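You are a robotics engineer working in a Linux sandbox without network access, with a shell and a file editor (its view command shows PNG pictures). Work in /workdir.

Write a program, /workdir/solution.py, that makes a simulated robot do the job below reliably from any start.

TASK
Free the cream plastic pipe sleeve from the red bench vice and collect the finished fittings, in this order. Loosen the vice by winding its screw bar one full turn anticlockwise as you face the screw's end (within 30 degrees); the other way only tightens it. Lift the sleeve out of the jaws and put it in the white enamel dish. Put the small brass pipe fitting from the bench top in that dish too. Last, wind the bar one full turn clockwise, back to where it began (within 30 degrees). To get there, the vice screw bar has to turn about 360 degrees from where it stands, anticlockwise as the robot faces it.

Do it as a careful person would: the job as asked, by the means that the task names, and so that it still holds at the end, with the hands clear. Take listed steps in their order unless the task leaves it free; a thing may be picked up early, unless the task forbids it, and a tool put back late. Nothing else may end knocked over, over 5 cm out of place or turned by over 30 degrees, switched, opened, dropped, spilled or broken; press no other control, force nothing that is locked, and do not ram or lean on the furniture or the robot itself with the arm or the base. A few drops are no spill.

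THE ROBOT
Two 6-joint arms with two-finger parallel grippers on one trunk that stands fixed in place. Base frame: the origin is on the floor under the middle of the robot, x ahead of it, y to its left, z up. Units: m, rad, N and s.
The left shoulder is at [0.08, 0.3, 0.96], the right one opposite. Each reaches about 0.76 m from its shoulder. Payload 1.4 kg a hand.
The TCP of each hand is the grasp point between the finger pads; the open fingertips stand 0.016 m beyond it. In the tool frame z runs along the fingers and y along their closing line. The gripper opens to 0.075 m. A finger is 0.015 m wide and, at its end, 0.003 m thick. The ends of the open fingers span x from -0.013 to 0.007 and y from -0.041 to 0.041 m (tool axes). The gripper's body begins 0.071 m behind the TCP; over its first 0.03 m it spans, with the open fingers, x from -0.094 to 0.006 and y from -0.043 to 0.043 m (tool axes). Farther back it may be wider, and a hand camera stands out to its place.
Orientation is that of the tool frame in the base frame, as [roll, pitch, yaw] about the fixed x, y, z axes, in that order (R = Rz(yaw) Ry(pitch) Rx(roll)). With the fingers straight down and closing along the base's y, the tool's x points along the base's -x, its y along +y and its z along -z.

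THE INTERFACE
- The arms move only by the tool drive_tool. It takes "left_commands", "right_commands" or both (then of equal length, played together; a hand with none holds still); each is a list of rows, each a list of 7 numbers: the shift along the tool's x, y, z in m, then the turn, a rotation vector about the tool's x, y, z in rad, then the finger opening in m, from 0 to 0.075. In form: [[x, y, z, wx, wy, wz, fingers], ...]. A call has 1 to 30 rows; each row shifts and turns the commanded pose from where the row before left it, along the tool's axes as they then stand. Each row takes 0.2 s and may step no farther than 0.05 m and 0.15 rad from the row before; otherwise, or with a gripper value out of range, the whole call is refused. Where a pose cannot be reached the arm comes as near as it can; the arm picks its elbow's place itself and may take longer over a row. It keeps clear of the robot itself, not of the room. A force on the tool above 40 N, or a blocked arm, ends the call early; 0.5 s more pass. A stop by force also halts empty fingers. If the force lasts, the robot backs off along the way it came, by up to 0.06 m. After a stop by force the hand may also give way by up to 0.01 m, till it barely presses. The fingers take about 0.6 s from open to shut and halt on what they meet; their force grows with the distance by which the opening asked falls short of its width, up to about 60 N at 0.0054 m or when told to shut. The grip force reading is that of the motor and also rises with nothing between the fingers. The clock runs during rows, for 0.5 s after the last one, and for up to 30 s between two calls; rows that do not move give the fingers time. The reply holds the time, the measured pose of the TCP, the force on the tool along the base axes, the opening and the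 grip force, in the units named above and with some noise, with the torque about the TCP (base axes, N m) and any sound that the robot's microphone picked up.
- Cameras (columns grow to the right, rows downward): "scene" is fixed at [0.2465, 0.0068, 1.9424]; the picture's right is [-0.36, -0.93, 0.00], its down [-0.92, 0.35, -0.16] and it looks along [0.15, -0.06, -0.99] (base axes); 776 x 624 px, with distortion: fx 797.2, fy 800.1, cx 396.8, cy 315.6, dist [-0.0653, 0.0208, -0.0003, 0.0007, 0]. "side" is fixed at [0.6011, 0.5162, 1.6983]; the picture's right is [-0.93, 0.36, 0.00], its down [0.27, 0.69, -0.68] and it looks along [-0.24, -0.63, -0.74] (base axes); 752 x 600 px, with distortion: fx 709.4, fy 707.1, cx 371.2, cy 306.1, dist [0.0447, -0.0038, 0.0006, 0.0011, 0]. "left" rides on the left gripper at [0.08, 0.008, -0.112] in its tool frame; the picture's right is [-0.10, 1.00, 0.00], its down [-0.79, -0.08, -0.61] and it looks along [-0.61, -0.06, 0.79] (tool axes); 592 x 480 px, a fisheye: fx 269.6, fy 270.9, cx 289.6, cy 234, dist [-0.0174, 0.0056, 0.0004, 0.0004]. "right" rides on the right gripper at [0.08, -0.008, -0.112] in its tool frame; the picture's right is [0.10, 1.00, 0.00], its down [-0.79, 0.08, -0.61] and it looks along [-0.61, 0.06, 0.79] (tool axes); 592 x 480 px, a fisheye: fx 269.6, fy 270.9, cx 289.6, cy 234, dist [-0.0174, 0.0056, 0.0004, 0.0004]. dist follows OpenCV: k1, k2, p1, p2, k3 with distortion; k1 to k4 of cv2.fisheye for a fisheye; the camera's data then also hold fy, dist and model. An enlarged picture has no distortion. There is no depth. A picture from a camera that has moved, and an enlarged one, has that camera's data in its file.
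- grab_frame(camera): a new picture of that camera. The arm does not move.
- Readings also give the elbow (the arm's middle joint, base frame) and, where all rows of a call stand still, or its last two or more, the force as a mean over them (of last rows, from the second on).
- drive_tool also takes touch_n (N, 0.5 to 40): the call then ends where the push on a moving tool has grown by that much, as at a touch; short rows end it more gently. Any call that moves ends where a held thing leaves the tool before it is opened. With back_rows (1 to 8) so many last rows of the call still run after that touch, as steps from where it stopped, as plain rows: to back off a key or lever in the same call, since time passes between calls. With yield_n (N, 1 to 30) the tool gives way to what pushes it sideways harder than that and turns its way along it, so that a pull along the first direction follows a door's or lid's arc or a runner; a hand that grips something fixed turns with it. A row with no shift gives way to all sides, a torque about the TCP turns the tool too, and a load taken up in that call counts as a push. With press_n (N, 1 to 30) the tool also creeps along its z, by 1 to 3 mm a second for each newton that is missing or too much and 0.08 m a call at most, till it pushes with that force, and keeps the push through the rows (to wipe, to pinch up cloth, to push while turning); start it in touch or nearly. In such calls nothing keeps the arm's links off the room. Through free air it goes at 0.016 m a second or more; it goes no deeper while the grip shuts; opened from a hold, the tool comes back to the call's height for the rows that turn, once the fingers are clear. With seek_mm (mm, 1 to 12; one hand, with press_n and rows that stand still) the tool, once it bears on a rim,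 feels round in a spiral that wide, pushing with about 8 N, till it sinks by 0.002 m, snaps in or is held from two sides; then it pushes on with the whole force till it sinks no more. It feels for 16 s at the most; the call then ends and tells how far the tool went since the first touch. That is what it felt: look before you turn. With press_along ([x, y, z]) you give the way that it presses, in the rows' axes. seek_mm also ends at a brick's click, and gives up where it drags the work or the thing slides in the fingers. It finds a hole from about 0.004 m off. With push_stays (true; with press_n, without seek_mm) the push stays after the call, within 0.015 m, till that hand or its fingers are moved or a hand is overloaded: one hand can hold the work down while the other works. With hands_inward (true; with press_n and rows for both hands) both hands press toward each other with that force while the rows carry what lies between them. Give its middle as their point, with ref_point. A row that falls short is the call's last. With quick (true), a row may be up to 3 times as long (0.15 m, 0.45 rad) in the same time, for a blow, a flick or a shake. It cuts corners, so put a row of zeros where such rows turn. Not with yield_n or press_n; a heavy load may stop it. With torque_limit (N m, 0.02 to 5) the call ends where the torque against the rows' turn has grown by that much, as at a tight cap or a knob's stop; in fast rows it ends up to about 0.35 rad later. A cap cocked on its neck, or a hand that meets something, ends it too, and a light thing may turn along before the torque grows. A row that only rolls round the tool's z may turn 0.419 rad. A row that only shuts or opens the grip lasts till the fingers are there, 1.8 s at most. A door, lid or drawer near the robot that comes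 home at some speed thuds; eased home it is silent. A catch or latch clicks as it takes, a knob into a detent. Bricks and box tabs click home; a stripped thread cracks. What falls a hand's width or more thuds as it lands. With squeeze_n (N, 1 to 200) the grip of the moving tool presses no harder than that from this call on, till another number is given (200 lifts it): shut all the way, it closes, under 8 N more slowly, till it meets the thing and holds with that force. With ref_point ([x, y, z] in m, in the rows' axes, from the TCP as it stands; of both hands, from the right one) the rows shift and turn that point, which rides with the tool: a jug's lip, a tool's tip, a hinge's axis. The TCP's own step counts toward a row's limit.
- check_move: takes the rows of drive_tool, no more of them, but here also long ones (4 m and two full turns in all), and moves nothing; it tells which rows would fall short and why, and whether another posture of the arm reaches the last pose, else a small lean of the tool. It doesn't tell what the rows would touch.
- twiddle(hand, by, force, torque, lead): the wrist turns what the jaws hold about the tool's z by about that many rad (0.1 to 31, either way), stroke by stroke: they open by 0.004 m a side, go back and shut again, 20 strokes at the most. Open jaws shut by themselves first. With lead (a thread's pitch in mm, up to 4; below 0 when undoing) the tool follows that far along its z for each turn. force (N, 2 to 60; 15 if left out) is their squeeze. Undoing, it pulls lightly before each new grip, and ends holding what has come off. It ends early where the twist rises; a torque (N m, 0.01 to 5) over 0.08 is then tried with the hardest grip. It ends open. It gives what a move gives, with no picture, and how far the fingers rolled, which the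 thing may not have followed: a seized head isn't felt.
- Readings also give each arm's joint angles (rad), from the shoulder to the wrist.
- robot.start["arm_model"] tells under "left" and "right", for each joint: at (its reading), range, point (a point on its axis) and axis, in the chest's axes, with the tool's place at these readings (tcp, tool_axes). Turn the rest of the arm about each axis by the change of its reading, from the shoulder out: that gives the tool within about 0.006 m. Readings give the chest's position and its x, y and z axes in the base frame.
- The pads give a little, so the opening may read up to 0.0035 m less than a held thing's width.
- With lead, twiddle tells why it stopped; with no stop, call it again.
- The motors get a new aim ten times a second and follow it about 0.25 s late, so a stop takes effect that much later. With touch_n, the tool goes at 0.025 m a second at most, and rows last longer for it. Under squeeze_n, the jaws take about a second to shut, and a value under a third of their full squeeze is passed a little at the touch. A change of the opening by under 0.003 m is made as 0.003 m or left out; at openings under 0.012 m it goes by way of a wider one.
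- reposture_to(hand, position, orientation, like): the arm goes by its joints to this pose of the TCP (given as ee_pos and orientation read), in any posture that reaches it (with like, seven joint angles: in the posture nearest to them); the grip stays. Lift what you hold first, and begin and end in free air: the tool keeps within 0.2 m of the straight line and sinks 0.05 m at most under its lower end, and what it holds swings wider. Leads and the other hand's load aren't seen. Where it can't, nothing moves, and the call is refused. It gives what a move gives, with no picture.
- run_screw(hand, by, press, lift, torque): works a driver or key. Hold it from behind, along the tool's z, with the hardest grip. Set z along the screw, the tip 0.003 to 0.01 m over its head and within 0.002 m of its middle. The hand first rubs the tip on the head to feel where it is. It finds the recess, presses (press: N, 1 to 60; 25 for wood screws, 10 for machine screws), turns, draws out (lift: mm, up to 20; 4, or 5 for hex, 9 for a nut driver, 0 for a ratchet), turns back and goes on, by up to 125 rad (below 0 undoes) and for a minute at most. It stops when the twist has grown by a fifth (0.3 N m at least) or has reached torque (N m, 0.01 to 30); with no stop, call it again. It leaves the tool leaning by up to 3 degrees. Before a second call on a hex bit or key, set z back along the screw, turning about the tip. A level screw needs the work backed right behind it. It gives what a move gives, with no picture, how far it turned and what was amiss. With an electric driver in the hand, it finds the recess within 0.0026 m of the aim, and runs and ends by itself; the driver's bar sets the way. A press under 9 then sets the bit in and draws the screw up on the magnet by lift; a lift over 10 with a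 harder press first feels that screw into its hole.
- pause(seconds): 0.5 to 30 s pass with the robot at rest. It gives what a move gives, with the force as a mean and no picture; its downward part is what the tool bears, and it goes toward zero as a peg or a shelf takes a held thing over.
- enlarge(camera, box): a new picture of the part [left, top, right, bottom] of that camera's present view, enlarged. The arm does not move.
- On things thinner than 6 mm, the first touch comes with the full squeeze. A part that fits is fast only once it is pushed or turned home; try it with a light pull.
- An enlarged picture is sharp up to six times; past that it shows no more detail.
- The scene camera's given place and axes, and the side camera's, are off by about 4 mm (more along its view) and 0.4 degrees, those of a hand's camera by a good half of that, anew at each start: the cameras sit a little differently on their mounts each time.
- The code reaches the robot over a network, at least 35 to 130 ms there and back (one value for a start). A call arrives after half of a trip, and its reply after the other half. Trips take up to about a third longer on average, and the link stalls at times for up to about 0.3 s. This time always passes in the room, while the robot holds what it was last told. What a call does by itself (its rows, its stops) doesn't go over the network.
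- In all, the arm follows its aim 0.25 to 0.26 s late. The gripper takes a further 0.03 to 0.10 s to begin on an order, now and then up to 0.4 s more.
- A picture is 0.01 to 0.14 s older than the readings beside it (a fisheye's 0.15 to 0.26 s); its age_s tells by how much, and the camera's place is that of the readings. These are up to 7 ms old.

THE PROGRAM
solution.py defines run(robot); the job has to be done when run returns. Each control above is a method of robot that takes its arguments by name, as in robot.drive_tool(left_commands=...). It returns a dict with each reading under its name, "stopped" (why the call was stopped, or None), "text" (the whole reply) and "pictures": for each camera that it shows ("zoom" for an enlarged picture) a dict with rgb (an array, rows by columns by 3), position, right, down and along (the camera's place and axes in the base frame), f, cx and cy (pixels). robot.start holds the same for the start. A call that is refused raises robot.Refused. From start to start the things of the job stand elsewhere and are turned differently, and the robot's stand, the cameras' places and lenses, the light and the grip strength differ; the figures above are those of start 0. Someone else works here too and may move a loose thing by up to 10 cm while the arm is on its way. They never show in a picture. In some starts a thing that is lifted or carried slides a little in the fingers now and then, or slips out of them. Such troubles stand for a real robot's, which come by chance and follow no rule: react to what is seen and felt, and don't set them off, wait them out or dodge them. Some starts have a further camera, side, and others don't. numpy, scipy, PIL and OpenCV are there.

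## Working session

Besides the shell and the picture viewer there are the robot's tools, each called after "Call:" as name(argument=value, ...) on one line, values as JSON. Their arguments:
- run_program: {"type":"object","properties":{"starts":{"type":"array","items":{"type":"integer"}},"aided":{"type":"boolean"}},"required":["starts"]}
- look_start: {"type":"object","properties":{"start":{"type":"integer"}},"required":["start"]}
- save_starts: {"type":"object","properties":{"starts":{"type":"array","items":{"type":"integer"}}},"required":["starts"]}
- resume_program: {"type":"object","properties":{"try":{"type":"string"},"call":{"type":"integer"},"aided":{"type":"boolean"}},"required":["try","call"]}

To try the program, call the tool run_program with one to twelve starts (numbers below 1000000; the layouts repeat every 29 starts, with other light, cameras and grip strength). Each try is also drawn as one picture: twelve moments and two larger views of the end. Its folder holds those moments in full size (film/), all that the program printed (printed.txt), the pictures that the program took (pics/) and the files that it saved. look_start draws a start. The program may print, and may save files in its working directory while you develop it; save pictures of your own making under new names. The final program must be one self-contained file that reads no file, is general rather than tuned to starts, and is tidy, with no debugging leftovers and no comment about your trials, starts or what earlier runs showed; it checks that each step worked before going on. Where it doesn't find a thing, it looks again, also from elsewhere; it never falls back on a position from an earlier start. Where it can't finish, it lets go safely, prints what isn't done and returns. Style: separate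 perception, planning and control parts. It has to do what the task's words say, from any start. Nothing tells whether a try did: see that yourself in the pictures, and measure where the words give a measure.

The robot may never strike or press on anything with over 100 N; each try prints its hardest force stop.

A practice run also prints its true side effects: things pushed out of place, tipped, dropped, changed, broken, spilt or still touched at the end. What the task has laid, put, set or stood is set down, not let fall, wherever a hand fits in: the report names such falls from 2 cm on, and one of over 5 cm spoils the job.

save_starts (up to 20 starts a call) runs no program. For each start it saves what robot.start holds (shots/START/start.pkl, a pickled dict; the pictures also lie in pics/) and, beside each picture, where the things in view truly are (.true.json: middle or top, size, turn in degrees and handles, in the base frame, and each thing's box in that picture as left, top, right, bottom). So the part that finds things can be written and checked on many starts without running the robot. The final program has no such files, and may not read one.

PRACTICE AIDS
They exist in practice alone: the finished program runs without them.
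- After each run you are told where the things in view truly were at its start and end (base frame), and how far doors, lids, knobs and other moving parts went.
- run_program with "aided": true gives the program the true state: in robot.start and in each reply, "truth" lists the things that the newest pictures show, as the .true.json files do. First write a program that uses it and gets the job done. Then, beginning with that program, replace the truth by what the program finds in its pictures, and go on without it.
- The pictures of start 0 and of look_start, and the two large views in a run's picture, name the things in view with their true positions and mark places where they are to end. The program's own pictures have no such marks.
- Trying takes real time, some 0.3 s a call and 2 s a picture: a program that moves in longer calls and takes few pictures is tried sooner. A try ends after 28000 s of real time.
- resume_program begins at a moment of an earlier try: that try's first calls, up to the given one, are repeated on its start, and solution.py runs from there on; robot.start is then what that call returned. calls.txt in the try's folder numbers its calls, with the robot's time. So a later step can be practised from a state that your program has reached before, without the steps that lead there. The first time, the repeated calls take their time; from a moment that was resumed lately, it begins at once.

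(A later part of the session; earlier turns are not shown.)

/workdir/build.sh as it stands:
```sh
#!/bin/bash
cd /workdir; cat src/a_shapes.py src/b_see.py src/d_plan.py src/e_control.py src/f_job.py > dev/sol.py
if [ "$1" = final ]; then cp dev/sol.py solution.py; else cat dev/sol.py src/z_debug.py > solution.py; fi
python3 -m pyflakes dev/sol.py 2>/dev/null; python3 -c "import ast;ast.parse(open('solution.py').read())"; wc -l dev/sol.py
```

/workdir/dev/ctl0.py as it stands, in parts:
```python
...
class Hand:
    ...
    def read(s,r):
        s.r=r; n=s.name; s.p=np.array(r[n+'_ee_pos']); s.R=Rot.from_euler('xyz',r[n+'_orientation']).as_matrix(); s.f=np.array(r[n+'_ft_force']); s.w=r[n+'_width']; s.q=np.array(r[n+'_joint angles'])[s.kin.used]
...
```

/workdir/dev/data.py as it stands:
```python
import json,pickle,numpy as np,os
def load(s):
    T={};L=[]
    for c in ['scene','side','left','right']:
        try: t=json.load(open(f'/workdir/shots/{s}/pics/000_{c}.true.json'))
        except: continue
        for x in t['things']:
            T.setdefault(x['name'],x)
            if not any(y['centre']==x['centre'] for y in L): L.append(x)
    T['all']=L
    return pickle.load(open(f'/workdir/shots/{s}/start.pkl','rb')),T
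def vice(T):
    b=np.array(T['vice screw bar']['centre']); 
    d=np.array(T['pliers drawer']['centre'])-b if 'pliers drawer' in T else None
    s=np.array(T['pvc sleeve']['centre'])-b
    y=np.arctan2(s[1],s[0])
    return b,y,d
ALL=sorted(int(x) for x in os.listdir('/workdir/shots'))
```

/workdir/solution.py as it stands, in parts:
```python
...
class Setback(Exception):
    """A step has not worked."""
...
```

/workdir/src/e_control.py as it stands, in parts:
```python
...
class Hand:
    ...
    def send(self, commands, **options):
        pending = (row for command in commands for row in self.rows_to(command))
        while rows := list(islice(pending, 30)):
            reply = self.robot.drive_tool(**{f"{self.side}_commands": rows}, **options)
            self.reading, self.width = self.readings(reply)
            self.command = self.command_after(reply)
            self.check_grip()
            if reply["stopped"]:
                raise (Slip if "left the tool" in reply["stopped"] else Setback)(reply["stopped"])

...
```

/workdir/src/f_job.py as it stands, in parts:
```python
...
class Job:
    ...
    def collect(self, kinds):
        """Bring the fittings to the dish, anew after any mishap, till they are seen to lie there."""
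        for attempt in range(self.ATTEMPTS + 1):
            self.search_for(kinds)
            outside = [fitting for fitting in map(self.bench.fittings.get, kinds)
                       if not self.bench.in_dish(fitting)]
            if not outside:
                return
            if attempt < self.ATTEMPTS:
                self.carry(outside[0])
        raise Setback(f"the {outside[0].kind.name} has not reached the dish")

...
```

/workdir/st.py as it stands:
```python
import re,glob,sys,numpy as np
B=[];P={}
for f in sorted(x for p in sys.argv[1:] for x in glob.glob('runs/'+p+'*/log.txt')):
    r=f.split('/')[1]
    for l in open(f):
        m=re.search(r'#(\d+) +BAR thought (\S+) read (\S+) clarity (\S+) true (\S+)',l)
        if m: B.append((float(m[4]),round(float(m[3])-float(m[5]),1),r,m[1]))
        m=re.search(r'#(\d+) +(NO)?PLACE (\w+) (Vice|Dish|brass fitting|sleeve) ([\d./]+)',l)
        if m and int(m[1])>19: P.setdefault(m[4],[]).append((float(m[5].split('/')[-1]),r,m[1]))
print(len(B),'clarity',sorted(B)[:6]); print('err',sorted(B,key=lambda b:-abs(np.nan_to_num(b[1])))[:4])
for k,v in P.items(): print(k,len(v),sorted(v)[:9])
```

View /workdir/v/b5.png

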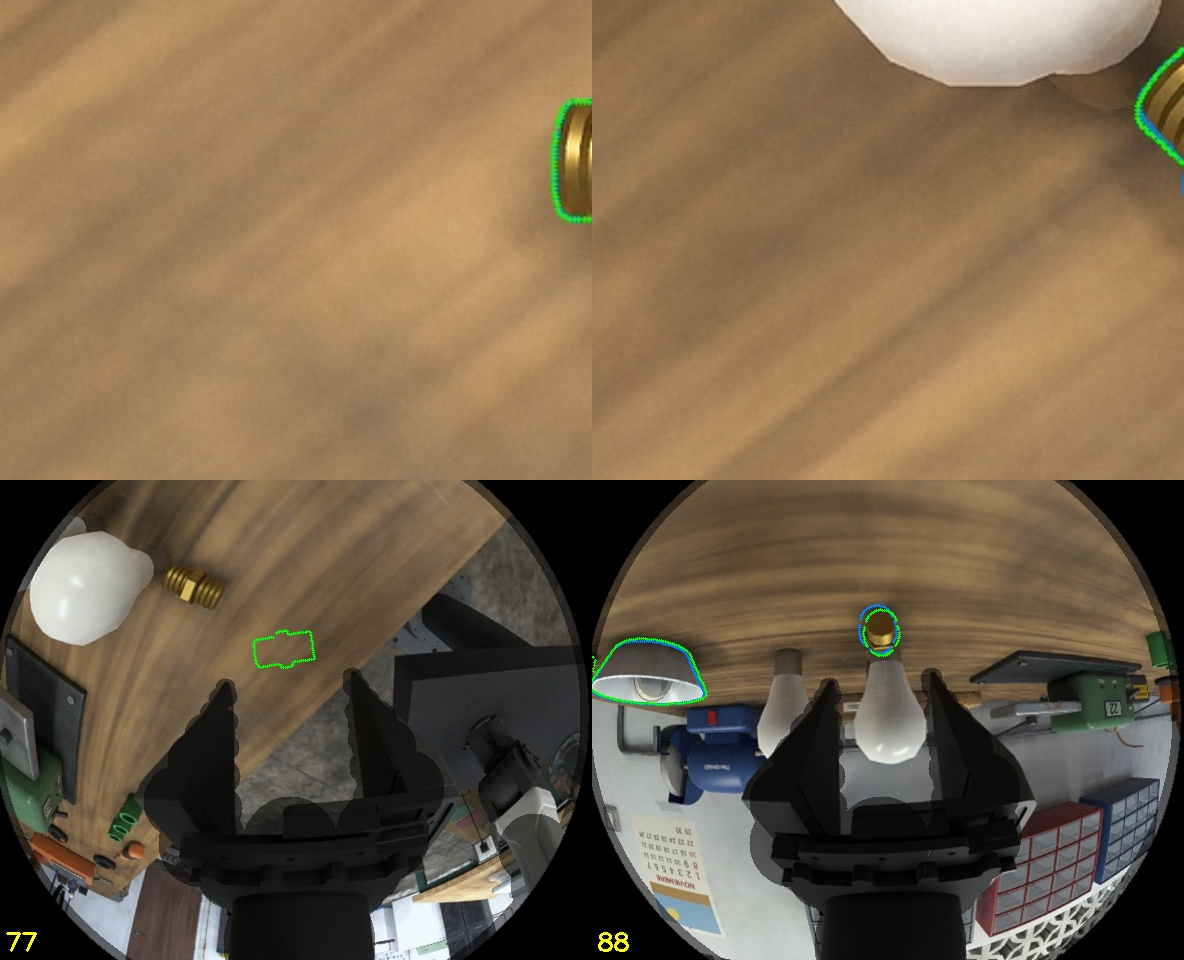

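```bash
cd /workdir && python3 - <<'E'
import pickle,glob,numpy as np
for n in (71,73,77,83,88,90,99,106,133):
    try: d=pickle.load(open('runs/020_start5/view%03d.pkl'%n,'rb'))
    except Exception as e: continue
    print(n,{k:np.round(v['centre'],3).tolist() for k,v in d['T'].items() if 'bulb' in k or 'nipple' in k}, None if d['tool'] is None else np.round(d['tool'][0],3))
E
python3 st.py 020
```

```text
71 {'brass nipple': [0.242, 0.558, 0.919], 'light bulb': [0.31, 0.628, 0.958], 'blown light bulb': [0.404, 0.591, 0.958]} None
73 {'brass nipple': [0.242, 0.558, 0.919], 'light bulb': [0.31, 0.628, 0.958], 'blown light bulb': [0.404, 0.591, 0.958]} None
77 {'brass nipple': [0.303, 0.61, 0.919], 'light bulb': [0.377, 0.688, 0.958], 'blown light bulb': [0.404, 0.591, 0.958]} [0.25  0.556 0.993]
83 {'brass nipple': [0.303, 0.61, 0.919], 'light bulb': [0.327, 0.641, 0.958], 'blown light bulb': [0.404, 0.591, 0.958]} None
88 {'brass nipple': [0.303, 0.61, 0.919], 'light bulb': [0.377, 0.688, 0.958], 'blown light bulb': [0.404, 0.591, 0.958]} [0.285 0.581 0.984]
90 {'brass nipple': [0.303, 0.61, 0.919], 'light bulb': [0.377, 0.688, 0.958], 'blown light bulb': [0.404, 0.591, 0.958]} [0.299 0.595 0.963]
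99 {'brass nipple': [0.429, 0.46, 0.997], 'light bulb': [0.377, 0.688, 0.958], 'blown light bulb': [0.404, 0.591, 0.958]} [0.439 0.456 1.013]
106 {'brass nipple': [0.446, 0.452, 0.923], 'light bulb': [0.327, 0.641, 0.958], 'blown light bulb': [0.404, 0.591, 0.958]} None
133 {'brass nipple': [0.446, 0.452, 0.923], 'light bulb': [0.327, 0.641, 0.958], 'blown light bulb': [0.404, 0.591, 0.958]} [0.392 0.122 0.951]
80 clarity [(0.77, 2.0, '020_start10', '30'), (0.78, 2.6, '020_start10', '110'), (0.8, 2.0, '020_start12', '44'), (0.81, 2.4, '020_start10', '44'), (0.82, 1.2, '020_start9', '114'), (0.82, 2.5, '020_start12', '109')]
err [(0.87, -4.0, '020_start16', '43'), (0.86, -3.1, '020_start6', '45'), (0.89, -2.7, '020_start16', '123'), (0.78, 2.6, '020_start10', '110')]
Vice 100 [(0.76, '020_start11', '55'), (0.77, '020_start9', '53'), (0.78, '020_start10', '119'), (0.78, '020_start11', '131'), (0.79, '020_start9', '125'), (0.81, '020_start10', '21'), (0.82, '020_start13', '105'), (0.82, '020_start13', '54'), (0.82, '020_start7', '110')]
Dish 20 [(0.61, '020_start16', '61'), (0.73, '020_start12', '61'), (0.76, '020_start10', '61'), (0.77, '020_start11', '64'), (0.78, '020_start12', '84'), (0.78, '020_start6', '60'), (0.78, '020_start6', '86'), (0.81, '020_start9', '62'), (0.85, '020_start16', '86')]
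brass fitting 21 [(0.0, '020_start5', '77'), (0.88, '020_start10', '77'), (0.89, '020_start11', '82'), (0.89, '020_start5', '90'), (0.9, '020_start10', '79'), (0.9, '020_start12', '78'), (0.9, '020_start9', '81'), (0.91, '020_start16', '78'), (0.92, '020_start11', '84')]
```

```bash
cd /workdir && python3 - <<'E'
import re
p='src/f_job.py'; s=open(p).read()
s=s.replace('''"""Bring the fittings to the dish, anew after any mishap, till they are seen to lie there."""''','''"""Bring the fittings to the dish, anew after any mishap, till they are seen in it."""''')
open(p,'w').write(s)
p='src/e_control.py'; s=open(p).read()
s=s.replace('''            reply = self.robot.drive_tool(**{f"{self.side}_commands": rows}, **options)
''','''            try:
                reply = self.robot.drive_tool(**{f"{self.side}_commands": rows}, **options)
            except self.robot.Refused as refusal:
                self.command = self.reading
                raise Setback(str(refusal)) from refusal
''')
open(p,'w').write(s)
E
./build.sh final; awk 'length>100{print FILENAME": "FNR}' solution.py; (cd /tmp && python3 /workdir/solution.py && echo loads); grep -nE 'open\(|start [0-9]|trial|TODO|debug|truth' solution.py; sed -n '/^class BenchPlan/,/^def unexplained/p' solution.py
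```

```text
1788 dev/sol.py
loads
class BenchPlan:
    """A view redrawn as a plan of the bench, to pick out things by colour and size."""
    CELL = 0.002

    def __init__(self, view, vice, height):
        self.view, self.vice = view, vice
        xs, ys = (np.arange(low - 0.04, high, self.CELL)
                  for low, high in (Vice.BENCH_X, Vice.BENCH_Y))
        grid = np.stack(np.meshgrid(xs, ys, Vice.FOOT + height), axis=-1)[:, :, 0]
        self.points = vice.frame.outward(grid)
        self.pixels = view.project(self.points)

    def redraw(self, image):
        return self.view.sample(image, self.pixels).astype(np.float32)

    def places(self, response, floor, apart, most):
        """The highest points of a response that lie over the bench."""
        response = np.where(self.vice.beyond_bench(self.points) < 0.005, response, floor)
        return [self.points[row, column]
                for column, row in peaks(response, floor, apart / self.CELL, most)]

    def patches(self, image, radius, floor, most):
        """Middles of round patches of this radius."""
        cells = radius / self.CELL
        reach = int(1.6 * cells)
        away = np.hypot(*np.mgrid[-reach:reach + 1, -reach:reach + 1]) / cells
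        disc, surround = away < 0.9, (away > 1.25) & (away < 1.6)
        kernel = disc / disc.sum() - surround / surround.sum()
        response = cv2.filter2D(np.nan_to_num(self.redraw(image)), -1, kernel,
                                borderType=cv2.BORDER_CONSTANT)
        return self.places(response, floor, 1.6 * radius, most)


def unexplained(view, bench):
```

Call:
run_program(starts=[1000,1001,1002,1003,1004,1005,1006,1007,1008,1009])

```text
start 1000: the program ran to its end; ended at 310 s after 154 calls; force stops 0; side effects: none; picture: runs/021_start1000/film.png
truly, at the start (base frame, m): vice screw bar middle [0.444, 0.274, 0.947], turned to 2159.6 degrees (shut 0.0, open 200.0); pvc sleeve middle [0.511, 0.336, 1.037], turned 43.0 degrees; enamel dish middle [0.708, 0.526, 0.919], turned 171.0 degrees; brass nipple middle [0.481, 0.639, 0.915], turned 24.0 degrees; pipe coupling middle [0.125, 0.896, 0.919], turned 43.0 degrees; water pump pliers middle [0.292, 0.883, 0.747], turned 43.0 degrees; vice jaw middle [0.499, 0.325, 0.971], slid to 0.036 (shut 0.0, open 0.08); pliers drawer middle [0.298, 0.888, 0.753], slid to 0.0 (shut 0.0, open 0.3); light bulb middle [0.477, 0.808, 0.954], turned 43.0 degrees; pliers middle [0.229, 0.951, 0.747], turned 43.0 degrees
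truly, at the end (base frame, m): vice screw bar middle [0.444, 0.274, 0.947], turned to 2159.9 degrees (shut 0.0, open 200.0); pvc sleeve middle [0.713, 0.55, 0.928], turned -10.0 degrees; enamel dish middle [0.707, 0.526, 0.919], turned 171.0 degrees; brass nipple middle [0.703, 0.504, 0.919], turned 23.0 degrees; vice jaw middle [0.499, 0.325, 0.971], slid to 0.036 (shut 0.0, open 0.08)
truly, parts that move: vice screw bar turns from 0 (shut) to 200 (open) degrees: 2159.6 at the start, 2159.6 to 2524.3 on the way, 2159.9 at the end; vice jaw slides from 0 (shut) to 80 (open) mm: 36 at the start, 36 to 42.1 on the way, 36 at the end; pliers drawer slides from 0 (shut) to 300 (open) mm: 0 at the start, 0 to 0 on the way, 0 at the end; compressor switch turns from 0 (shut) to 44 (open) degrees: -0 at the start, -0 to -0 on the way, -0 at the end; bench grinder switch turns from -7 (shut) to 7 (open) degrees: -7 at the start, -7 to -7 on the way, -7 at the end; bench grinder wheels turns from 0 (shut) to 180 (open) degrees: 0 at the start, 0 to 0 on the way, 0 at the end; lamp tester button slides from 0 (shut) to 3 (open) mm: -0 at the start, -0 to -0 on the way, -0 at the end
Winding: it is not in the fingers.

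start 1001: the program ran to its end; ended at 275 s after 132 calls; force stops 0; side effects: none; picture: runs/021_start1001/film.png
truly, at the start (base frame, m): vice screw bar middle [0.456, 0.086, 0.955], turned to 2160.0 degrees (shut 0.0, open 200.0); pvc sleeve middle [0.52, 0.152, 1.045], turned 46.0 degrees; enamel dish middle [0.712, 0.429, 0.927], turned 159.0 degrees; brass nipple middle [0.391, 0.54, 0.922], turned 123.0 degrees; vice jaw middle [0.508, 0.14, 0.979], slid to 0.036 (shut 0.0, open 0.08); light bulb middle [0.469, 0.632, 0.962], turned 46.0 degrees; water pump pliers middle [0.27, 0.685, 0.755], turned 46.0 degrees; blown light bulb middle [0.565, 0.602, 0.962], turned 46.0 degrees
truly, at the end (base frame, m): vice screw bar middle [0.456, 0.086, 0.955], turned to 2157.9 degrees (shut 0.0, open 200.0); pvc sleeve middle [0.735, 0.443, 0.93], turned 31.0 degrees; enamel dish middle [0.713, 0.429, 0.927], turned 159.0 degrees; brass nipple middle [0.699, 0.414, 0.927], turned -150.0 degrees; vice jaw middle [0.508, 0.14, 0.979], slid to 0.036 (shut 0.0, open 0.08); light bulb middle [0.469, 0.632, 0.962], turned 46.0 degrees
truly, parts that move: vice screw bar turns from 0 (shut) to 200 (open) degrees: 2160 at the start, 2157.9 to 2518.3 on the way, 2157.9 at the end; vice jaw slides from 0 (shut) to 80 (open) mm: 36 at the start, 36 to 42 on the way, 36 at the end; compressor switch turns from 0 (shut) to 44 (open) degrees: -0 at the start, -0 to -0 on the way, -0 at the end; bench grinder switch turns from -7 (shut) to 7 (open) degrees: -7 at the start, -7 to -7 on the way, -7 at the end; bench grinder wheels turns from 0 (shut) to 180 (open) degrees: 0 at the start, 0 to 0 on the way, 0 at the end; lamp tester button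 slides from 0 (shut) to 3 (open) mm: -0 at the start, -0 to -0 on the way, -0 at the end; third bottom right small parts cabinet drawer slides from 0 (shut) to 125 (open) mm: 0 at the start, 0 to 0 on the way, 0 at the end; pliers drawer slides from 0 (shut) to 300 (open) mm: 0 at the start, 0 to 0 on the way, 0 at the end

start 1002: the program ran to its end; ended at 259 s after 126 calls; force stops 0; side effects: none; picture: runs/021_start1002/film.png
truly, at the start (base frame, m): vice screw bar middle [0.394, -0.167, 0.939], turned to 2160.0 degrees (shut 0.0, open 200.0); pvc sleeve middle [0.485, -0.159, 1.029], turned 4.0 degrees; enamel dish middle [0.544, -0.016, 0.911], turned -1.0 degrees; brass nipple middle [0.522, 0.293, 0.906], turned -11.0 degrees; pipe coupling middle [0.529, 0.52, 0.911], turned 5.0 degrees; vice jaw middle [0.468, -0.161, 0.963], slid to 0.036 (shut 0.0, open 0.08); water pump pliers middle [0.652, 0.405, 0.739], turned 5.0 degrees; compressor switch middle [0.62, -0.474, 0.704], turned to -0.0 degrees (shut 0.0, open 44.0); light bulb middle [0.691, 0.228, 0.946], turned 5.0 degrees; pipe coupling middle [0.527, 0.578, 0.911], turned 5.0 degrees; pliers drawer middle [0.659, 0.406, 0.745], slid to 0.0 (shut 0.0, open 0.3); compressor relief valve middle [0.625, -0.535, 0.695], slid to -0.0 (shut 0.0, open 0.003); pliers middle [0.644, 0.498, 0.739], turned 5.0 degrees; pipe coupling middle [0.528, 0.634, 0.911], turned 5.0 degrees; blown light bulb middle [0.743, 0.142, 0.946], turned 5.0 degrees; light bulb middle [0.781, 0.235, 0.946], turned 5.0 degrees
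truly, at the end (base frame, m): vice screw bar middle [0.394, -0.167, 0.939], turned to 2164.1 degrees (shut 0.0, open 200.0); pvc sleeve middle [0.542, -0.026, 0.919], turned -18.0 degrees; enamel dish middle [0.544, -0.016, 0.911], turned -1.0 degrees; brass nipple middle [0.554, 0.009, 0.91], turned -3.0 degrees; vice jaw middle [0.468, -0.161, 0.963], slid to 0.0361 (shut 0.0, open 0.08); pipe coupling middle [0.529, 0.52, 0.911], turned 5.0 degrees; pipe coupling middle [0.527, 0.578, 0.911], turned 5.0 degrees
truly, parts that move: vice screw bar turns from 0 (shut) to 200 (open) degrees: 2160 at the start, 2160 to 2515.3 on the way, 2164.1 at the end; vice jaw slides from 0 (shut) to 80 (open) mm: 36 at the start, 36 to 41.9 on the way, 36.1 at the end; compressor switch turns from 0 (shut) to 44 (open) degrees: -0 at the start, -0 to -0 on the way, -0 at the end; pliers drawer slides from 0 (shut) to 300 (open) mm: 0 at the start, 0 to 0 on the way, 0 at the end; compressor relief valve slides from 0 (shut) to 3 (open) mm: -0 at the start, -0 to -0 on the way, -0 at the end; pipe welder switch turns from 0 (shut) to 44 (open) degrees: -0 at the start, -0 to -0 on the way, -0 at the end; bench grinder switch turns from -7 (shut) to 7 (open) degrees: -7 at the start, -7 to -7 on the way, -7 at the end; bench grinder wheels turns from 0 (shut) to 180 (open) degrees: 0 at the start, 0 to 0 on the way, 0 at the end

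start 1003: the program ran to its end; ended at 244 s after 121 calls; force stops 0; side effects: none; picture: runs/021_start1003/film.png
truly, at the start (base frame, m): vice screw bar middle [0.431, -0.269, 0.954], turned to 2160.0 degrees (shut 0.0, open 200.0); pvc sleeve middle [0.523, -0.264, 1.044], turned 3.0 degrees; enamel dish middle [0.646, -0.106, 0.926], turned -128.0 degrees; brass nipple middle [0.618, 0.259, 0.922], turned -137.0 degrees; pipe coupling middle [0.578, 0.415, 0.926], turned 3.0 degrees; vice jaw middle [0.506, -0.265, 0.978], slid to 0.036 (shut 0.0, open 0.08); pipe coupling middle [0.578, 0.473, 0.926], turned 3.0 degrees; pipe coupling middle [0.58, 0.529, 0.926], turned 3.0 degrees; water pump pliers middle [0.7, 0.298, 0.754], turned 3.0 degrees; pliers middle [0.694, 0.39, 0.754], turned 3.0 degrees; pliers drawer middle [0.707, 0.298, 0.76], slid to 0.0 (shut 0.0, open 0.3); pipe welder switch middle [0.683, 0.527, 0.959], turned to -0.0 degrees (shut 0.0, open 44.0); cross screwdriver middle [0.535, 0.689, 0.923], turned 83.0 degrees
truly, at the end (base frame, m): vice screw bar middle [0.431, -0.269, 0.954], turned to 2159.3 degrees (shut 0.0, open 200.0); pvc sleeve middle [0.651, -0.116, 0.935], turned -22.0 degrees; enamel dish middle [0.646, -0.106, 0.926], turned -128.0 degrees; brass nipple middle [0.63, -0.082, 0.925], turned -132.0 degrees; vice jaw middle [0.506, -0.265, 0.978], slid to 0.036 (shut 0.0, open 0.08); pipe coupling middle [0.578, 0.415, 0.926], turned 3.0 degrees; pipe coupling middle [0.578, 0.473, 0.926], turned 3.0 degrees; pipe coupling middle [0.58, 0.529, 0.926], turned 3.0 degrees
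truly, parts that move: vice screw bar turns from 0 (shut) to 200 (open) degrees: 2160 at the start, 2159.3 to 2520.2 on the way, 2159.3 at the end; vice jaw slides from 0 (shut) to 80 (open) mm: 36 at the start, 36 to 42 on the way, 36 at the end; pliers drawer slides from 0 (shut) to 300 (open) mm: 0 at the start, 0 to 0 on the way, 0 at the end; pipe welder switch turns from 0 (shut) to 44 (open) degrees: -0 at the start, -0 to -0 on the way, -0 at the end; compressor switch turns from 0 (shut) to 44 (open) degrees: -0 at the start, -0 to -0 on the way, -0 at the end; bench grinder switch turns from -7 (shut) to 7 (open) degrees: -7 at the start, -7 to -7 on the way, -7 at the end; bench grinder wheels turns from 0 (shut) to 180 (open) degrees: 0 at the start, 0 to 0 on the way, 0 at the end; lamp tester button slides from 0 (shut) to 3 (open) mm: -0 at the start, -0 to -0 on the way, -0 at the end

start 1004: the program ran to its end; ended at 246 s after 126 calls; force stops 0; side effects: none; picture: runs/021_start1004/film.png
truly, at the start (base frame, m): vice screw bar middle [0.392, -0.183, 0.94], turned to 2160.0 degrees (shut 0.0, open 200.0); pvc sleeve middle [0.484, -0.18, 1.03], turned 2.0 degrees; enamel dish middle [0.548, 0.018, 0.912], turned -4.0 degrees; brass nipple middle [0.533, 0.344, 0.907], turned 98.0 degrees; pipe coupling middle [0.556, 0.497, 0.912], turned 2.0 degrees; vice jaw middle [0.467, -0.181, 0.964], slid to 0.036 (shut 0.0, open 0.08); light bulb middle [0.628, 0.195, 0.947], turned 2.0 degrees; pipe coupling middle [0.557, 0.555, 0.912], turned 2.0 degrees; compressor switch middle [0.605, -0.5, 0.705], turned to -0.0 degrees (shut 0.0, open 44.0); water pump pliers middle [0.674, 0.377, 0.74], turned 2.0 degrees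; pliers drawer middle [0.682, 0.378, 0.746], slid to 0.0 (shut 0.0, open 0.3); compressor relief valve middle [0.608, -0.561, 0.696], slid to -0.0 (shut 0.0, open 0.003); pliers middle [0.67, 0.47, 0.74], turned 2.0 degrees; light bulb middle [0.718, 0.199, 0.947], turned 2.0 degrees; blown light bulb middle [0.676, 0.107, 0.947], turned 2.0 degrees; pipe coupling middle [0.56, 0.611, 0.912], turned 2.0 degrees
truly, at the end (base frame, m): vice screw bar middle [0.392, -0.183, 0.94], turned to 2163.6 degrees (shut 0.0, open 200.0); pvc sleeve middle [0.542, 0.018, 0.92], turned 33.0 degrees; enamel dish middle [0.548, 0.018, 0.912], turned -4.0 degrees; brass nipple middle [0.574, 0.012, 0.911], turned 95.0 degrees; vice jaw middle [0.467, -0.181, 0.964], slid to 0.0361 (shut 0.0, open 0.08); light bulb middle [0.628, 0.195, 0.947], turned 2.0 degrees; pipe coupling middle [0.556, 0.497, 0.912], turned 2.0 degrees; pipe coupling middle [0.557, 0.555, 0.912], turned 2.0 degrees
truly, parts that move: vice screw bar turns from 0 (shut) to 200 (open) degrees: 2160 at the start, 2160 to 2518 on the way, 2163.6 at the end; vice jaw slides from 0 (shut) to 80 (open) mm: 36 at the start, 36 to 42 on the way, 36.1 at the end; compressor switch turns from 0 (shut) to 44 (open) degrees: -0 at the start, -0 to -0 on the way, -0 at the end; pliers drawer slides from 0 (shut) to 300 (open) mm: 0 at the start, 0 to 0 on the way, 0 at the end; compressor relief valve slides from 0 (shut) to 3 (open) mm: -0 at the start, -0 to -0 on the way, -0 at the end; pipe welder switch turns from 0 (shut) to 44 (open) degrees: -0 at the start, -0 to -0 on the way, -0 at the end; bench grinder switch turns from -7 (shut) to 7 (open) degrees: -7 at the start, -7 to -7 on the way, -7 at the end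; lamp tester button slides from 0 (shut) to 3 (open) mm: -0 at the start, -0 to -0 on the way, -0 at the end

start 1005: the program ran to its end; ended at 254 s after 123 calls; force stops 0; side effects: none; picture: runs/021_start1005/film.png
truly, at the start (base frame, m): vice screw bar middle [0.435, -0.179, 0.952], turned to 2160.0 degrees (shut 0.0, open 200.0); pvc sleeve middle [0.527, -0.171, 1.042], turned 5.0 degrees; enamel dish middle [0.597, -0.028, 0.924], turned 96.0 degrees; brass nipple middle [0.701, 0.264, 0.919], turned -165.0 degrees; vice jaw middle [0.51, -0.173, 0.976], slid to 0.036 (shut 0.0, open 0.08); pipe coupling middle [0.569, 0.508, 0.924], turned 5.0 degrees; pipe coupling middle [0.567, 0.567, 0.924], turned 5.0 degrees; water pump pliers middle [0.692, 0.393, 0.752], turned 5.0 degrees; pliers drawer middle [0.7, 0.394, 0.758], slid to 0.0 (shut 0.0, open 0.3); pliers middle [0.685, 0.486, 0.752], turned 5.0 degrees; pipe coupling middle [0.568, 0.622, 0.924], turned 5.0 degrees; light bulb middle [0.777, 0.22, 0.959], turned 5.0 degrees; pipe welder switch middle [0.672, 0.623, 0.957], turned to -0.0 degrees (shut 0.0, open 44.0); compressor switch middle [0.662, -0.486, 0.717], turned to -0.0 degrees (shut 0.0, open 44.0)
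truly, at the end (base frame, m): vice screw bar middle [0.435, -0.179, 0.952], turned to 2161.7 degrees (shut 0.0, open 200.0); pvc sleeve middle [0.583, -0.038, 0.932], turned -27.0 degrees; enamel dish middle [0.598, -0.028, 0.924], turned 95.0 degrees; brass nipple middle [0.613, -0.035, 0.923], turned -87.0 degrees; vice jaw middle [0.51, -0.173, 0.976], slid to 0.036 (shut 0.0, open 0.08); pipe coupling middle [0.569, 0.508, 0.924], turned 5.0 degrees
truly, parts that move: vice screw bar turns from 0 (shut) to 200 (open) degrees: 2160 at the start, 2160 to 2520.7 on the way, 2161.7 at the end; vice jaw slides from 0 (shut) to 80 (open) mm: 36 at the start, 36 to 42 on the way, 36 at the end; pliers drawer slides from 0 (shut) to 300 (open) mm: 0 at the start, 0 to 0 on the way, 0 at the end; pipe welder switch turns from 0 (shut) to 44 (open) degrees: -0 at the start, -0 to -0 on the way, -0 at the end; compressor switch turns from 0 (shut) to 44 (open) degrees: -0 at the start, -0 to -0 on the way, -0 at the end; bench grinder switch turns from -7 (shut) to 7 (open) degrees: -7 at the start, -7 to -7 on the way, -7 at the end; bench grinder wheels turns from 0 (shut) to 180 (open) degrees: 0 at the start, 0 to 0 on the way, 0 at the end; lamp tester button slides from 0 (shut) to 3 (open) mm: -0 at the start, -0 to -0 on the way, -0 at the end

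start 1006: the program ran to its end; ended at 256 s after 129 calls; force stops 0; side effects: none; picture: runs/021_start1006/film.png
truly, at the start (base frame, m): vice screw bar middle [0.402, -0.163, 0.944], turned to 2160.0 degrees (shut 0.0, open 200.0); pvc sleeve middle [0.494, -0.167, 1.034], turned -3.0 degrees; enamel dish middle [0.656, 0.029, 0.916], turned 34.0 degrees; brass nipple middle [0.697, 0.376, 0.912], turned 133.0 degrees; vice jaw middle [0.477, -0.167, 0.968], slid to 0.036 (shut 0.0, open 0.08); compressor switch middle [0.588, -0.497, 0.709], turned to -0.0 degrees (shut 0.0, open 44.0); pipe coupling middle [0.62, 0.501, 0.916], turned -3.0 degrees; compressor relief valve middle [0.586, -0.557, 0.701], slid to -0.0 (shut 0.0, open 0.003); light bulb middle [0.719, 0.306, 0.951], turned -3.0 degrees; pipe coupling middle [0.626, 0.56, 0.916], turned -3.0 degrees; water pump pliers middle [0.728, 0.372, 0.744], turned -3.0 degrees; pliers drawer middle [0.736, 0.372, 0.75], slid to 0.0 (shut 0.0, open 0.3); blown light bulb middle [0.76, 0.214, 0.951], turned -3.0 degrees; pliers middle [0.733, 0.465, 0.744], turned -3.0 degrees; pipe coupling middle [0.634, 0.615, 0.916], turned -3.0 degrees; light bulb middle [0.809, 0.302, 0.951], turned -3.0 degrees
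truly, at the end (base frame, m): vice screw bar middle [0.402, -0.163, 0.944], turned to 2161.2 degrees (shut 0.0, open 200.0); pvc sleeve middle [0.671, 0.019, 0.919], turned -69.0 degrees; enamel dish middle [0.656, 0.029, 0.916], turned 34.0 degrees; brass nipple middle [0.639, 0.043, 0.916], turned -176.0 degrees; vice jaw middle [0.477, -0.167, 0.968], slid to 0.036 (shut 0.0, open 0.08); pipe coupling middle [0.62, 0.501, 0.916], turned -3.0 degrees
truly, parts that move: vice screw bar turns from 0 (shut) to 200 (open) degrees: 2160 at the start, 2160 to 2519.6 on the way, 2161.2 at the end; vice jaw slides from 0 (shut) to 80 (open) mm: 36 at the start, 36 to 42 on the way, 36 at the end; compressor switch turns from 0 (shut) to 44 (open) degrees: -0 at the start, -0 to -0 on the way, -0 at the end; compressor relief valve slides from 0 (shut) to 3 (open) mm: -0 at the start, -0 to -0 on the way, -0 at the end; pliers drawer slides from 0 (shut) to 300 (open) mm: 0 at the start, 0 to 0 on the way, 0 at the end; bench grinder switch turns from -7 (shut) to 7 (open) degrees: -7 at the start, -7 to -7 on the way, -7 at the end; bench grinder wheels turns from 0 (shut) to 180 (open) degrees: 0 at the start, 0 to 0 on the way, 0 at the end; lamp tester button slides from 0 (shut) to 3 (open) mm: -0 at the start, -0 to -0 on the way, -0 at the end

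start 1007: the program ran to its end; ended at 248 s after 126 calls; force stops 0; side effects: none; picture: runs/021_start1007/film.png
truly, at the start (base frame, m): vice screw bar middle [0.384, -0.162, 0.94], turned to 2160.0 degrees (shut 0.0, open 200.0); pvc sleeve middle [0.475, -0.153, 1.03], turned 5.0 degrees; enamel dish middle [0.566, 0.038, 0.912], turned 108.0 degrees; brass nipple middle [0.468, 0.297, 0.907], turned 46.0 degrees; vice jaw middle [0.458, -0.155, 0.964], slid to 0.036 (shut 0.0, open 0.08); pipe coupling middle [0.506, 0.527, 0.912], turned 6.0 degrees; compressor switch middle [0.615, -0.466, 0.705], turned to -0.0 degrees (shut 0.0, open 44.0); compressor relief valve middle [0.621, -0.526, 0.696], slid to -0.0 (shut 0.0, open 0.003); pipe coupling middle [0.504, 0.585, 0.912], turned 6.0 degrees; water pump pliers middle [0.632, 0.414, 0.74], turned 6.0 degrees; pliers drawer middle [0.639, 0.415, 0.746], slid to 0.0 (shut 0.0, open 0.3); pliers middle [0.623, 0.506, 0.74], turned 6.0 degrees; pipe coupling middle [0.504, 0.641, 0.912], turned 6.0 degrees; light bulb middle [0.697, 0.24, 0.947], turned 6.0 degrees
truly, at the end (base frame, m): vice screw bar middle [0.384, -0.162, 0.94], turned to 2159.6 degrees (shut 0.0, open 200.0); pvc sleeve middle [0.57, 0.035, 0.92], turned -6.0 degrees; enamel dish middle [0.562, 0.038, 0.912], turned 112.0 degrees; brass nipple middle [0.538, 0.04, 0.911], turned 78.0 degrees; vice jaw middle [0.458, -0.155, 0.964], slid to 0.036 (shut 0.0, open 0.08); pipe coupling middle [0.506, 0.527, 0.912], turned 6.0 degrees; pipe coupling middle [0.504, 0.585, 0.912], turned 6.0 degrees
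truly, parts that move: vice screw bar turns from 0 (shut) to 200 (open) degrees: 2160 at the start, 2159.6 to 2514.3 on the way, 2159.6 at the end; vice jaw slides from 0 (shut) to 80 (open) mm: 36 at the start, 36 to 41.9 on the way, 36 at the end; compressor switch turns from 0 (shut) to 44 (open) degrees: -0 at the start, -0 to -0 on the way, -0 at the end; compressor relief valve slides from 0 (shut) to 3 (open) mm: -0 at the start, -0 to -0 on the way, -0 at the end; pliers drawer slides from 0 (shut) to 300 (open) mm: 0 at the start, 0 to 0 on the way, 0 at the end; bench grinder switch turns from -7 (shut) to 7 (open) degrees: -7 at the start, -7 to -7 on the way, -7 at the end; bench grinder wheels turns from 0 (shut) to 180 (open) degrees: 0 at the start, 0 to 0 on the way, 0 at the end; lamp tester button slides from 0 (shut) to 3 (open) mm: -0 at the start, -0 to -0 on the way, -0 at the end

start 1008: the program ran to its end; ended at 255 s after 121 calls; force stops 0; side effects: none; picture: runs/021_start1008/film.png
truly, at the start (base frame, m): vice screw bar middle [0.401, -0.32, 0.944], turned to 2160.0 degrees (shut 0.0, open 200.0); pvc sleeve middle [0.492, -0.312, 1.034], turned 5.0 degrees; enamel dish middle [0.682, -0.128, 0.916], turned 87.0 degrees; brass nipple middle [0.539, 0.161, 0.911], turned 165.0 degrees; pipe coupling middle [0.531, 0.367, 0.915], turned 5.0 degrees; pipe coupling middle [0.53, 0.426, 0.915], turned 5.0 degrees; vice jaw middle [0.475, -0.314, 0.967], slid to 0.036 (shut 0.0, open 0.08); pipe coupling middle [0.53, 0.481, 0.915], turned 5.0 degrees; pipe welder switch middle [0.634, 0.482, 0.948], turned to -0.0 degrees (shut 0.0, open 44.0); cross screwdriver middle [0.481, 0.64, 0.913], turned 85.0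 degrees; light bulb middle [0.636, 0.071, 0.95], turned 5.0 degrees
truly, at the end (base frame, m): vice screw bar middle [0.401, -0.32, 0.944], turned to 2167.6 degrees (shut 0.0, open 200.0); pvc sleeve middle [0.668, -0.148, 0.924], turned 22.0 degrees; enamel dish middle [0.682, -0.128, 0.916], turned 87.0 degrees; brass nipple middle [0.704, -0.13, 0.915], turned 113.0 degrees; vice jaw middle [0.475, -0.314, 0.967], slid to 0.0361 (shut 0.0, open 0.08); pipe coupling middle [0.531, 0.367, 0.915], turned 5.0 degrees; pipe coupling middle [0.53, 0.426, 0.915], turned 5.0 degrees; pipe coupling middle [0.53, 0.481, 0.915], turned 5.0 degrees; cross screwdriver middle [0.481, 0.64, 0.913], turned 85.0 degrees; pipe welder switch middle [0.634, 0.482, 0.948], turned to -0.0 degrees (shut 0.0, open 44.0)
truly, parts that move: vice screw bar turns from 0 (shut) to 200 (open) degrees: 2160 at the start, 2160 to 2520.1 on the way, 2167.6 at the end; vice jaw slides from 0 (shut) to 80 (open) mm: 36 at the start, 36 to 42 on the way, 36.1 at the end; pipe welder switch turns from 0 (shut) to 44 (open) degrees: -0 at the start, -0 to -0 on the way, -0 at the end; compressor switch turns from 0 (shut) to 44 (open) degrees: -0 at the start, -0 to -0 on the way, -0 at the end; bench grinder switch turns from -7 (shut) to 7 (open) degrees: -7 at the start, -7 to -7 on the way, -7 at the end; bench grinder wheels turns from 0 (shut) to 180 (open) degrees: 0 at the start, 0 to 0 on the way, 0 at the end; lamp tester button slides from 0 (shut) to 3 (open) mm: -0 at the start, -0 to -0 on the way, -0 at the end; pliers drawer slides from 0 (shut) to 300 (open) mm: 0 at the start, 0 to 0 on the way, 0 at the end

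start 1009: the program ran to its end; ended at 251 s after 126 calls; force stops 0; side effects: none; picture: runs/021_start1009/film.png
truly, at the start (base frame, m): vice screw bar middle [0.369, -0.149, 0.95], turned to 2160.0 degrees (shut 0.0, open 200.0); pvc sleeve middle [0.461, -0.151, 1.04], turned -1.0 degrees; enamel dish middle [0.565, 0.126, 0.922], turned 176.0 degrees; brass nipple middle [0.598, 0.389, 0.917], turned -154.0 degrees; vice jaw middle [0.444, -0.151, 0.974], slid to 0.036 (shut 0.0, open 0.08); pipe coupling middle [0.572, 0.52, 0.922], turned -1.0 degrees; light bulb middle [0.674, 0.277, 0.957], turned -1.0 degrees; compressor switch middle [0.563, -0.478, 0.715], turned to -0.0 degrees (shut 0.0, open 44.0); water pump pliers middle [0.683, 0.394, 0.75], turned -1.0 degrees; pipe coupling middle [0.576, 0.579, 0.922], turned -1.0 degrees; pliers drawer middle [0.691, 0.394, 0.756], slid to 0.0 (shut 0.0, open 0.3); compressor relief valve middle [0.562, -0.538, 0.706], slid to -0.0 (shut 0.0, open 0.003); blown light bulb middle [0.717, 0.186, 0.957], turned -1.0 degrees; light bulb middle [0.764, 0.275, 0.957], turned -1.0 degrees; pipe coupling middle [0.582, 0.634, 0.922], turned -1.0 degrees; pipe welder switch middle [0.686, 0.624, 0.954], turned to -0.0 degrees (shut 0.0, open 44.0)
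truly, at the end (base frame, m): vice screw bar middle [0.369, -0.149, 0.95], turned to 2161.6 degrees (shut 0.0, open 200.0); pvc sleeve middle [0.58, 0.122, 0.925], turned -81.0 degrees; enamel dish middle [0.563, 0.126, 0.922], turned 175.0 degrees; brass nipple middle [0.536, 0.14, 0.921], turned -130.0 degrees; vice jaw middle [0.444, -0.151, 0.974], slid to 0.036 (shut 0.0, open 0.08); pipe coupling middle [0.572, 0.52, 0.922], turned -1.0 degrees
truly, parts that move: vice screw bar turns from 0 (shut) to 200 (open) degrees: 2160 at the start, 2160 to 2513.9 on the way, 2161.6 at the end; vice jaw slides from 0 (shut) to 80 (open) mm: 36 at the start, 36 to 41.9 on the way, 36 at the end; compressor switch turns from 0 (shut) to 44 (open) degrees: -0 at the start, -0 to -0 on the way, -0 at the end; pliers drawer slides from 0 (shut) to 300 (open) mm: 0 at the start, 0 to 0 on the way, 0 at the end; compressor relief valve slides from 0 (shut) to 3 (open) mm: -0 at the start, -0 to -0 on the way, -0 at the end; pipe welder switch turns from 0 (shut) to 44 (open) degrees: -0 at the start, -0 to -0 on the way, -0 at the end; bench grinder switch turns from -7 (shut) to 7 (open) degrees: -7 at the start, -7 to -7 on the way, -7 at the end; lamp tester button slides from 0 (shut) to 3 (open) mm: -0 at the start, -0 to -0 on the way, -0 at the end
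```

View /workdir/runs/021_start1000/film.png

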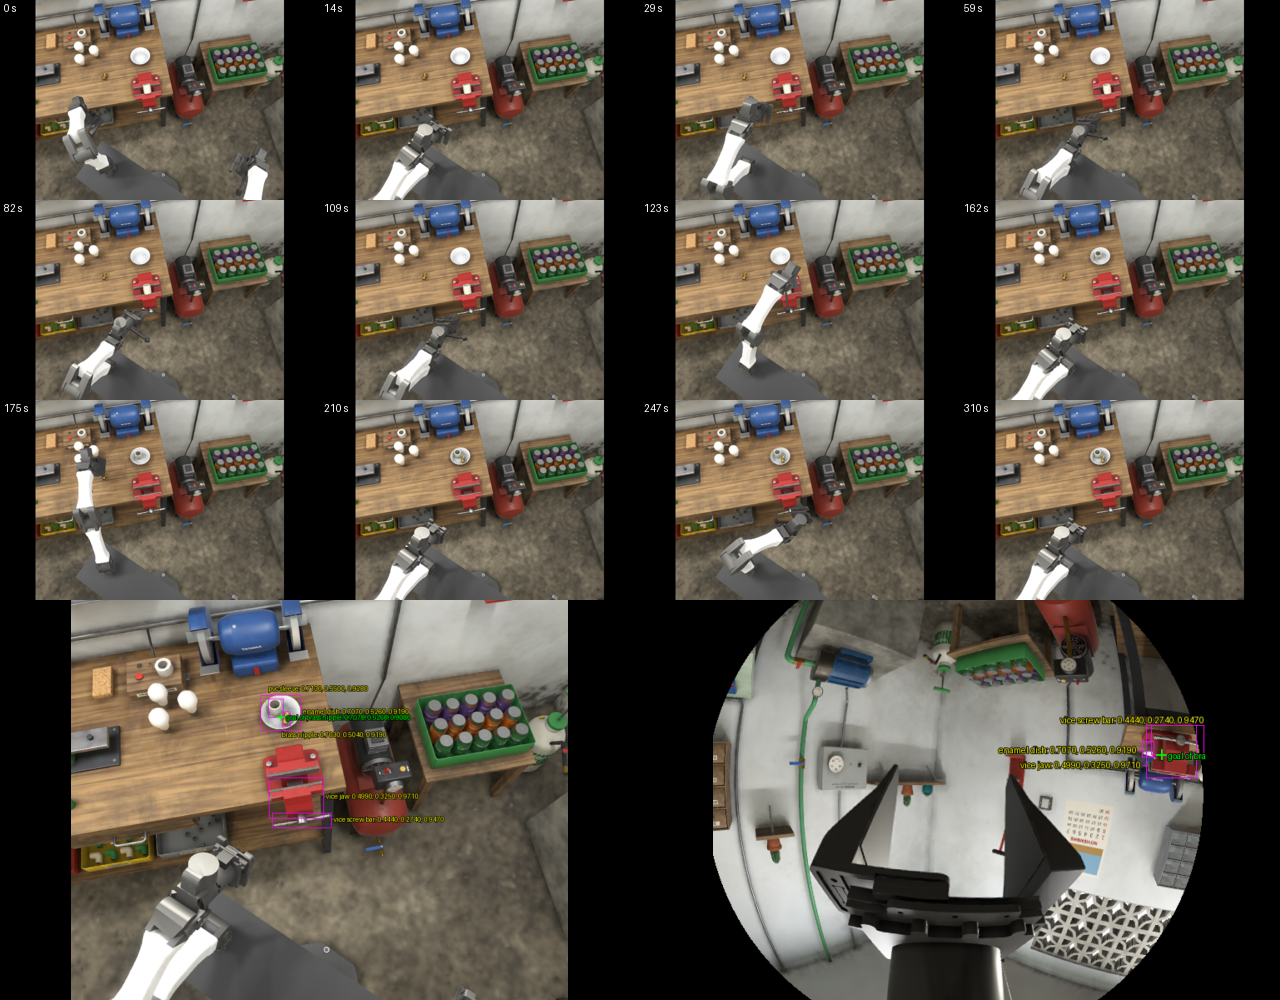

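```bash
cd /workdir && cp solution.py dev/final_v1.py && cat runs/021_start1000/printed.txt; awk '{printf "%s:%s:%s ", $1,$2,substr($4,1,4)}' runs/021_start1000/calls.txt; echo; ls runs/021_start1000/pics | grep png | tr '\n' ' '
```

```text
Winding: it is not in the fingers.
1:0.1:grab 2:2.7:enla 3:2.9:grab 4:3.1:enla 5:3.4:enla 6:7.7:driv 7:13.4:driv 8:13.5:grab 9:16.1:enla 10:16.3:grab 11:16.6:enla 12:16.9:enla 13:21.7:driv 14:21.9:grab 15:26.4:driv 16:28.9:driv 17:29.1:grab 18:31.6:driv 19:32.8:driv 20:36.8:driv 21:36.9:grab 22:38.7:driv 23:40.3:driv 24:42.4:driv 25:44.0:driv 26:46.9:driv 27:53.5:driv 28:54.8:driv 29:55.8:driv 30:58.1:driv 31:58.2:grab 32:59.1:driv 33:66.2:driv 34:67.4:driv 35:67.6:grab 36:69.3:driv 37:71.0:driv 38:73.1:driv 39:75.9:driv 40:82.2:driv 41:83.2:driv 42:85.5:driv 43:86.3:driv 44:89.8:driv 45:89.9:grab 46:91.8:driv 47:93.5:driv 48:95.5:driv 49:97.2:driv 50:98.8:driv 51:101.8:driv 52:105.9:driv 53:106.9:driv 54:109.2:driv 55:109.3:grab 56:115.2:driv 57:115.3:grab 58:115.5:enla 59:115.7:enla 60:119.0:driv 61:122.6:driv 62:122.8:grab 63:124.9:driv 64:125.1:grab 65:127.0:driv 66:130.1:driv 67:131.7:driv 68:134.5:driv 69:141.7:driv 70:141.9:grab 71:144.5:driv 72:146.3:driv 73:148.0:driv 74:149.6:driv 75:151.3:driv 76:152.3:driv 77:154.0:driv 78:156.8:driv 79:162.1:driv 80:162.2:grab 81:162.4:enla 82:163.2:enla 83:163.7:grab 84:163.9:enla 85:164.6:enla 86:170.4:driv 87:175.1:driv 88:175.3:grab 89:177.7:driv 90:177.8:grab 91:180.2:driv 92:182.2:driv 93:184.1:driv 94:186.9:driv 95:192.4:driv 96:192.5:grab 97:195.0:driv 98:196.9:driv 99:198.5:driv 100:199.6:driv 101:201.2:driv 102:204.1:driv 103:209.6:driv 104:209.7:grab 105:209.9:enla 106:210.5:enla 107:211.9:driv 108:217.5:driv 109:217.6:grab 110:219.6:driv 111:221.2:driv 112:223.2:driv 113:227.0:driv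 114:233.6:driv 115:235.4:driv 116:236.4:driv 117:238.7:driv 118:238.8:grab 119:239.8:driv 120:243.3:driv 121:243.4:grab 122:245.4:driv 123:247.5:driv 124:250.3:driv 125:252.7:driv 126:253.8:driv 127:256.0:driv 128:256.2:grab 129:257.1:driv 130:264.2:driv 131:265.7:driv 132:265.8:grab 133:267.8:driv 134:269.4:driv 135:271.5:driv 136:273.1:driv 137:276.0:driv 138:282.6:driv 139:283.5:driv 140:284.5:driv 141:286.8:driv 142:286.9:grab 143:287.8:driv 144:291.1:driv 145:291.2:grab 146:293.4:driv 147:295.4:driv 148:297.1:driv 149:300.6:driv 150:302.7:driv 151:303.7:driv 152:306.0:driv 153:306.1:grab 154:310.2:driv 
000_left.png 000_right.png 000_scene.png 000_side.png 001_scene.png 002_zoom.png 003_scene.png 004_zoom.png 005_zoom.png 009_scene.png 010_zoom.png 011_scene.png 012_zoom.png 013_zoom.png 016_right.png 020_left.png 025_left.png 037_left.png 043_left.png 056_left.png 069_left.png 072_scene.png 073_zoom.png 074_zoom.png 078_left.png 080_left.png 088_left.png 100_scene.png 101_zoom.png 102_zoom.png 103_scene.png 104_zoom.png 105_zoom.png 109_left.png 111_left.png 118_left.png 128_scene.png 129_zoom.png 130_zoom.png 133_left.png 144_left.png 147_left.png 155_left.png 160_left.png 171_left.png 174_left.png 183_left.png 
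```

```bash
cd /workdir && ./build.sh
```

```text
1788 dev/sol.py
```

Call:
run_program(starts=[1000], aided=true)

```text
start 1000: the program ran to its end; ended at 322 s after 161 calls; force stops 0; side effects: none; picture: runs/022_start1000/film.png
truly, at the start (base frame, m): vice screw bar middle [0.444, 0.274, 0.947], turned to 2159.6 degrees (shut 0.0, open 200.0); pvc sleeve middle [0.511, 0.336, 1.037], turned 43.0 degrees; enamel dish middle [0.708, 0.526, 0.919], turned 171.0 degrees; brass nipple middle [0.481, 0.639, 0.915], turned 24.0 degrees; pipe coupling middle [0.125, 0.896, 0.919], turned 43.0 degrees; water pump pliers middle [0.292, 0.883, 0.747], turned 43.0 degrees; vice jaw middle [0.499, 0.325, 0.971], slid to 0.036 (shut 0.0, open 0.08); pliers drawer middle [0.298, 0.888, 0.753], slid to 0.0 (shut 0.0, open 0.3); light bulb middle [0.477, 0.808, 0.954], turned 43.0 degrees; pliers middle [0.229, 0.951, 0.747], turned 43.0 degrees
truly, at the end (base frame, m): vice screw bar middle [0.444, 0.274, 0.947], turned to 2158.7 degrees (shut 0.0, open 200.0); pvc sleeve middle [0.718, 0.546, 0.928], turned -10.0 degrees; enamel dish middle [0.708, 0.526, 0.919], turned 171.0 degrees; brass nipple middle [0.7, 0.514, 0.919], turned 3.0 degrees; vice jaw middle [0.499, 0.325, 0.971], slid to 0.036 (shut 0.0, open 0.08)
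truly, parts that move: vice screw bar turns from 0 (shut) to 200 (open) degrees: 2159.6 at the start, 2158.7 to 2521.5 on the way, 2158.7 at the end; vice jaw slides from 0 (shut) to 80 (open) mm: 36 at the start, 36 to 42 on the way, 36 at the end; pliers drawer slides from 0 (shut) to 300 (open) mm: 0 at the start, 0 to 0 on the way, 0 at the end; compressor switch turns from 0 (shut) to 44 (open) degrees: -0 at the start, -0 to -0 on the way, -0 at the end; bench grinder switch turns from -7 (shut) to 7 (open) degrees: -7 at the start, -7 to -7 on the way, -7 at the end; bench grinder wheels turns from 0 (shut) to 180 (open) degrees: 0 at the start, 0 to 0 on the way, 0 at the end; lamp tester button slides from 0 (shut) to 3 (open) mm: -0 at the start, -0 to -0 on the way, -0 at the end
Winding: it is not in the fingers.
Winding: it is not in the fingers.
```

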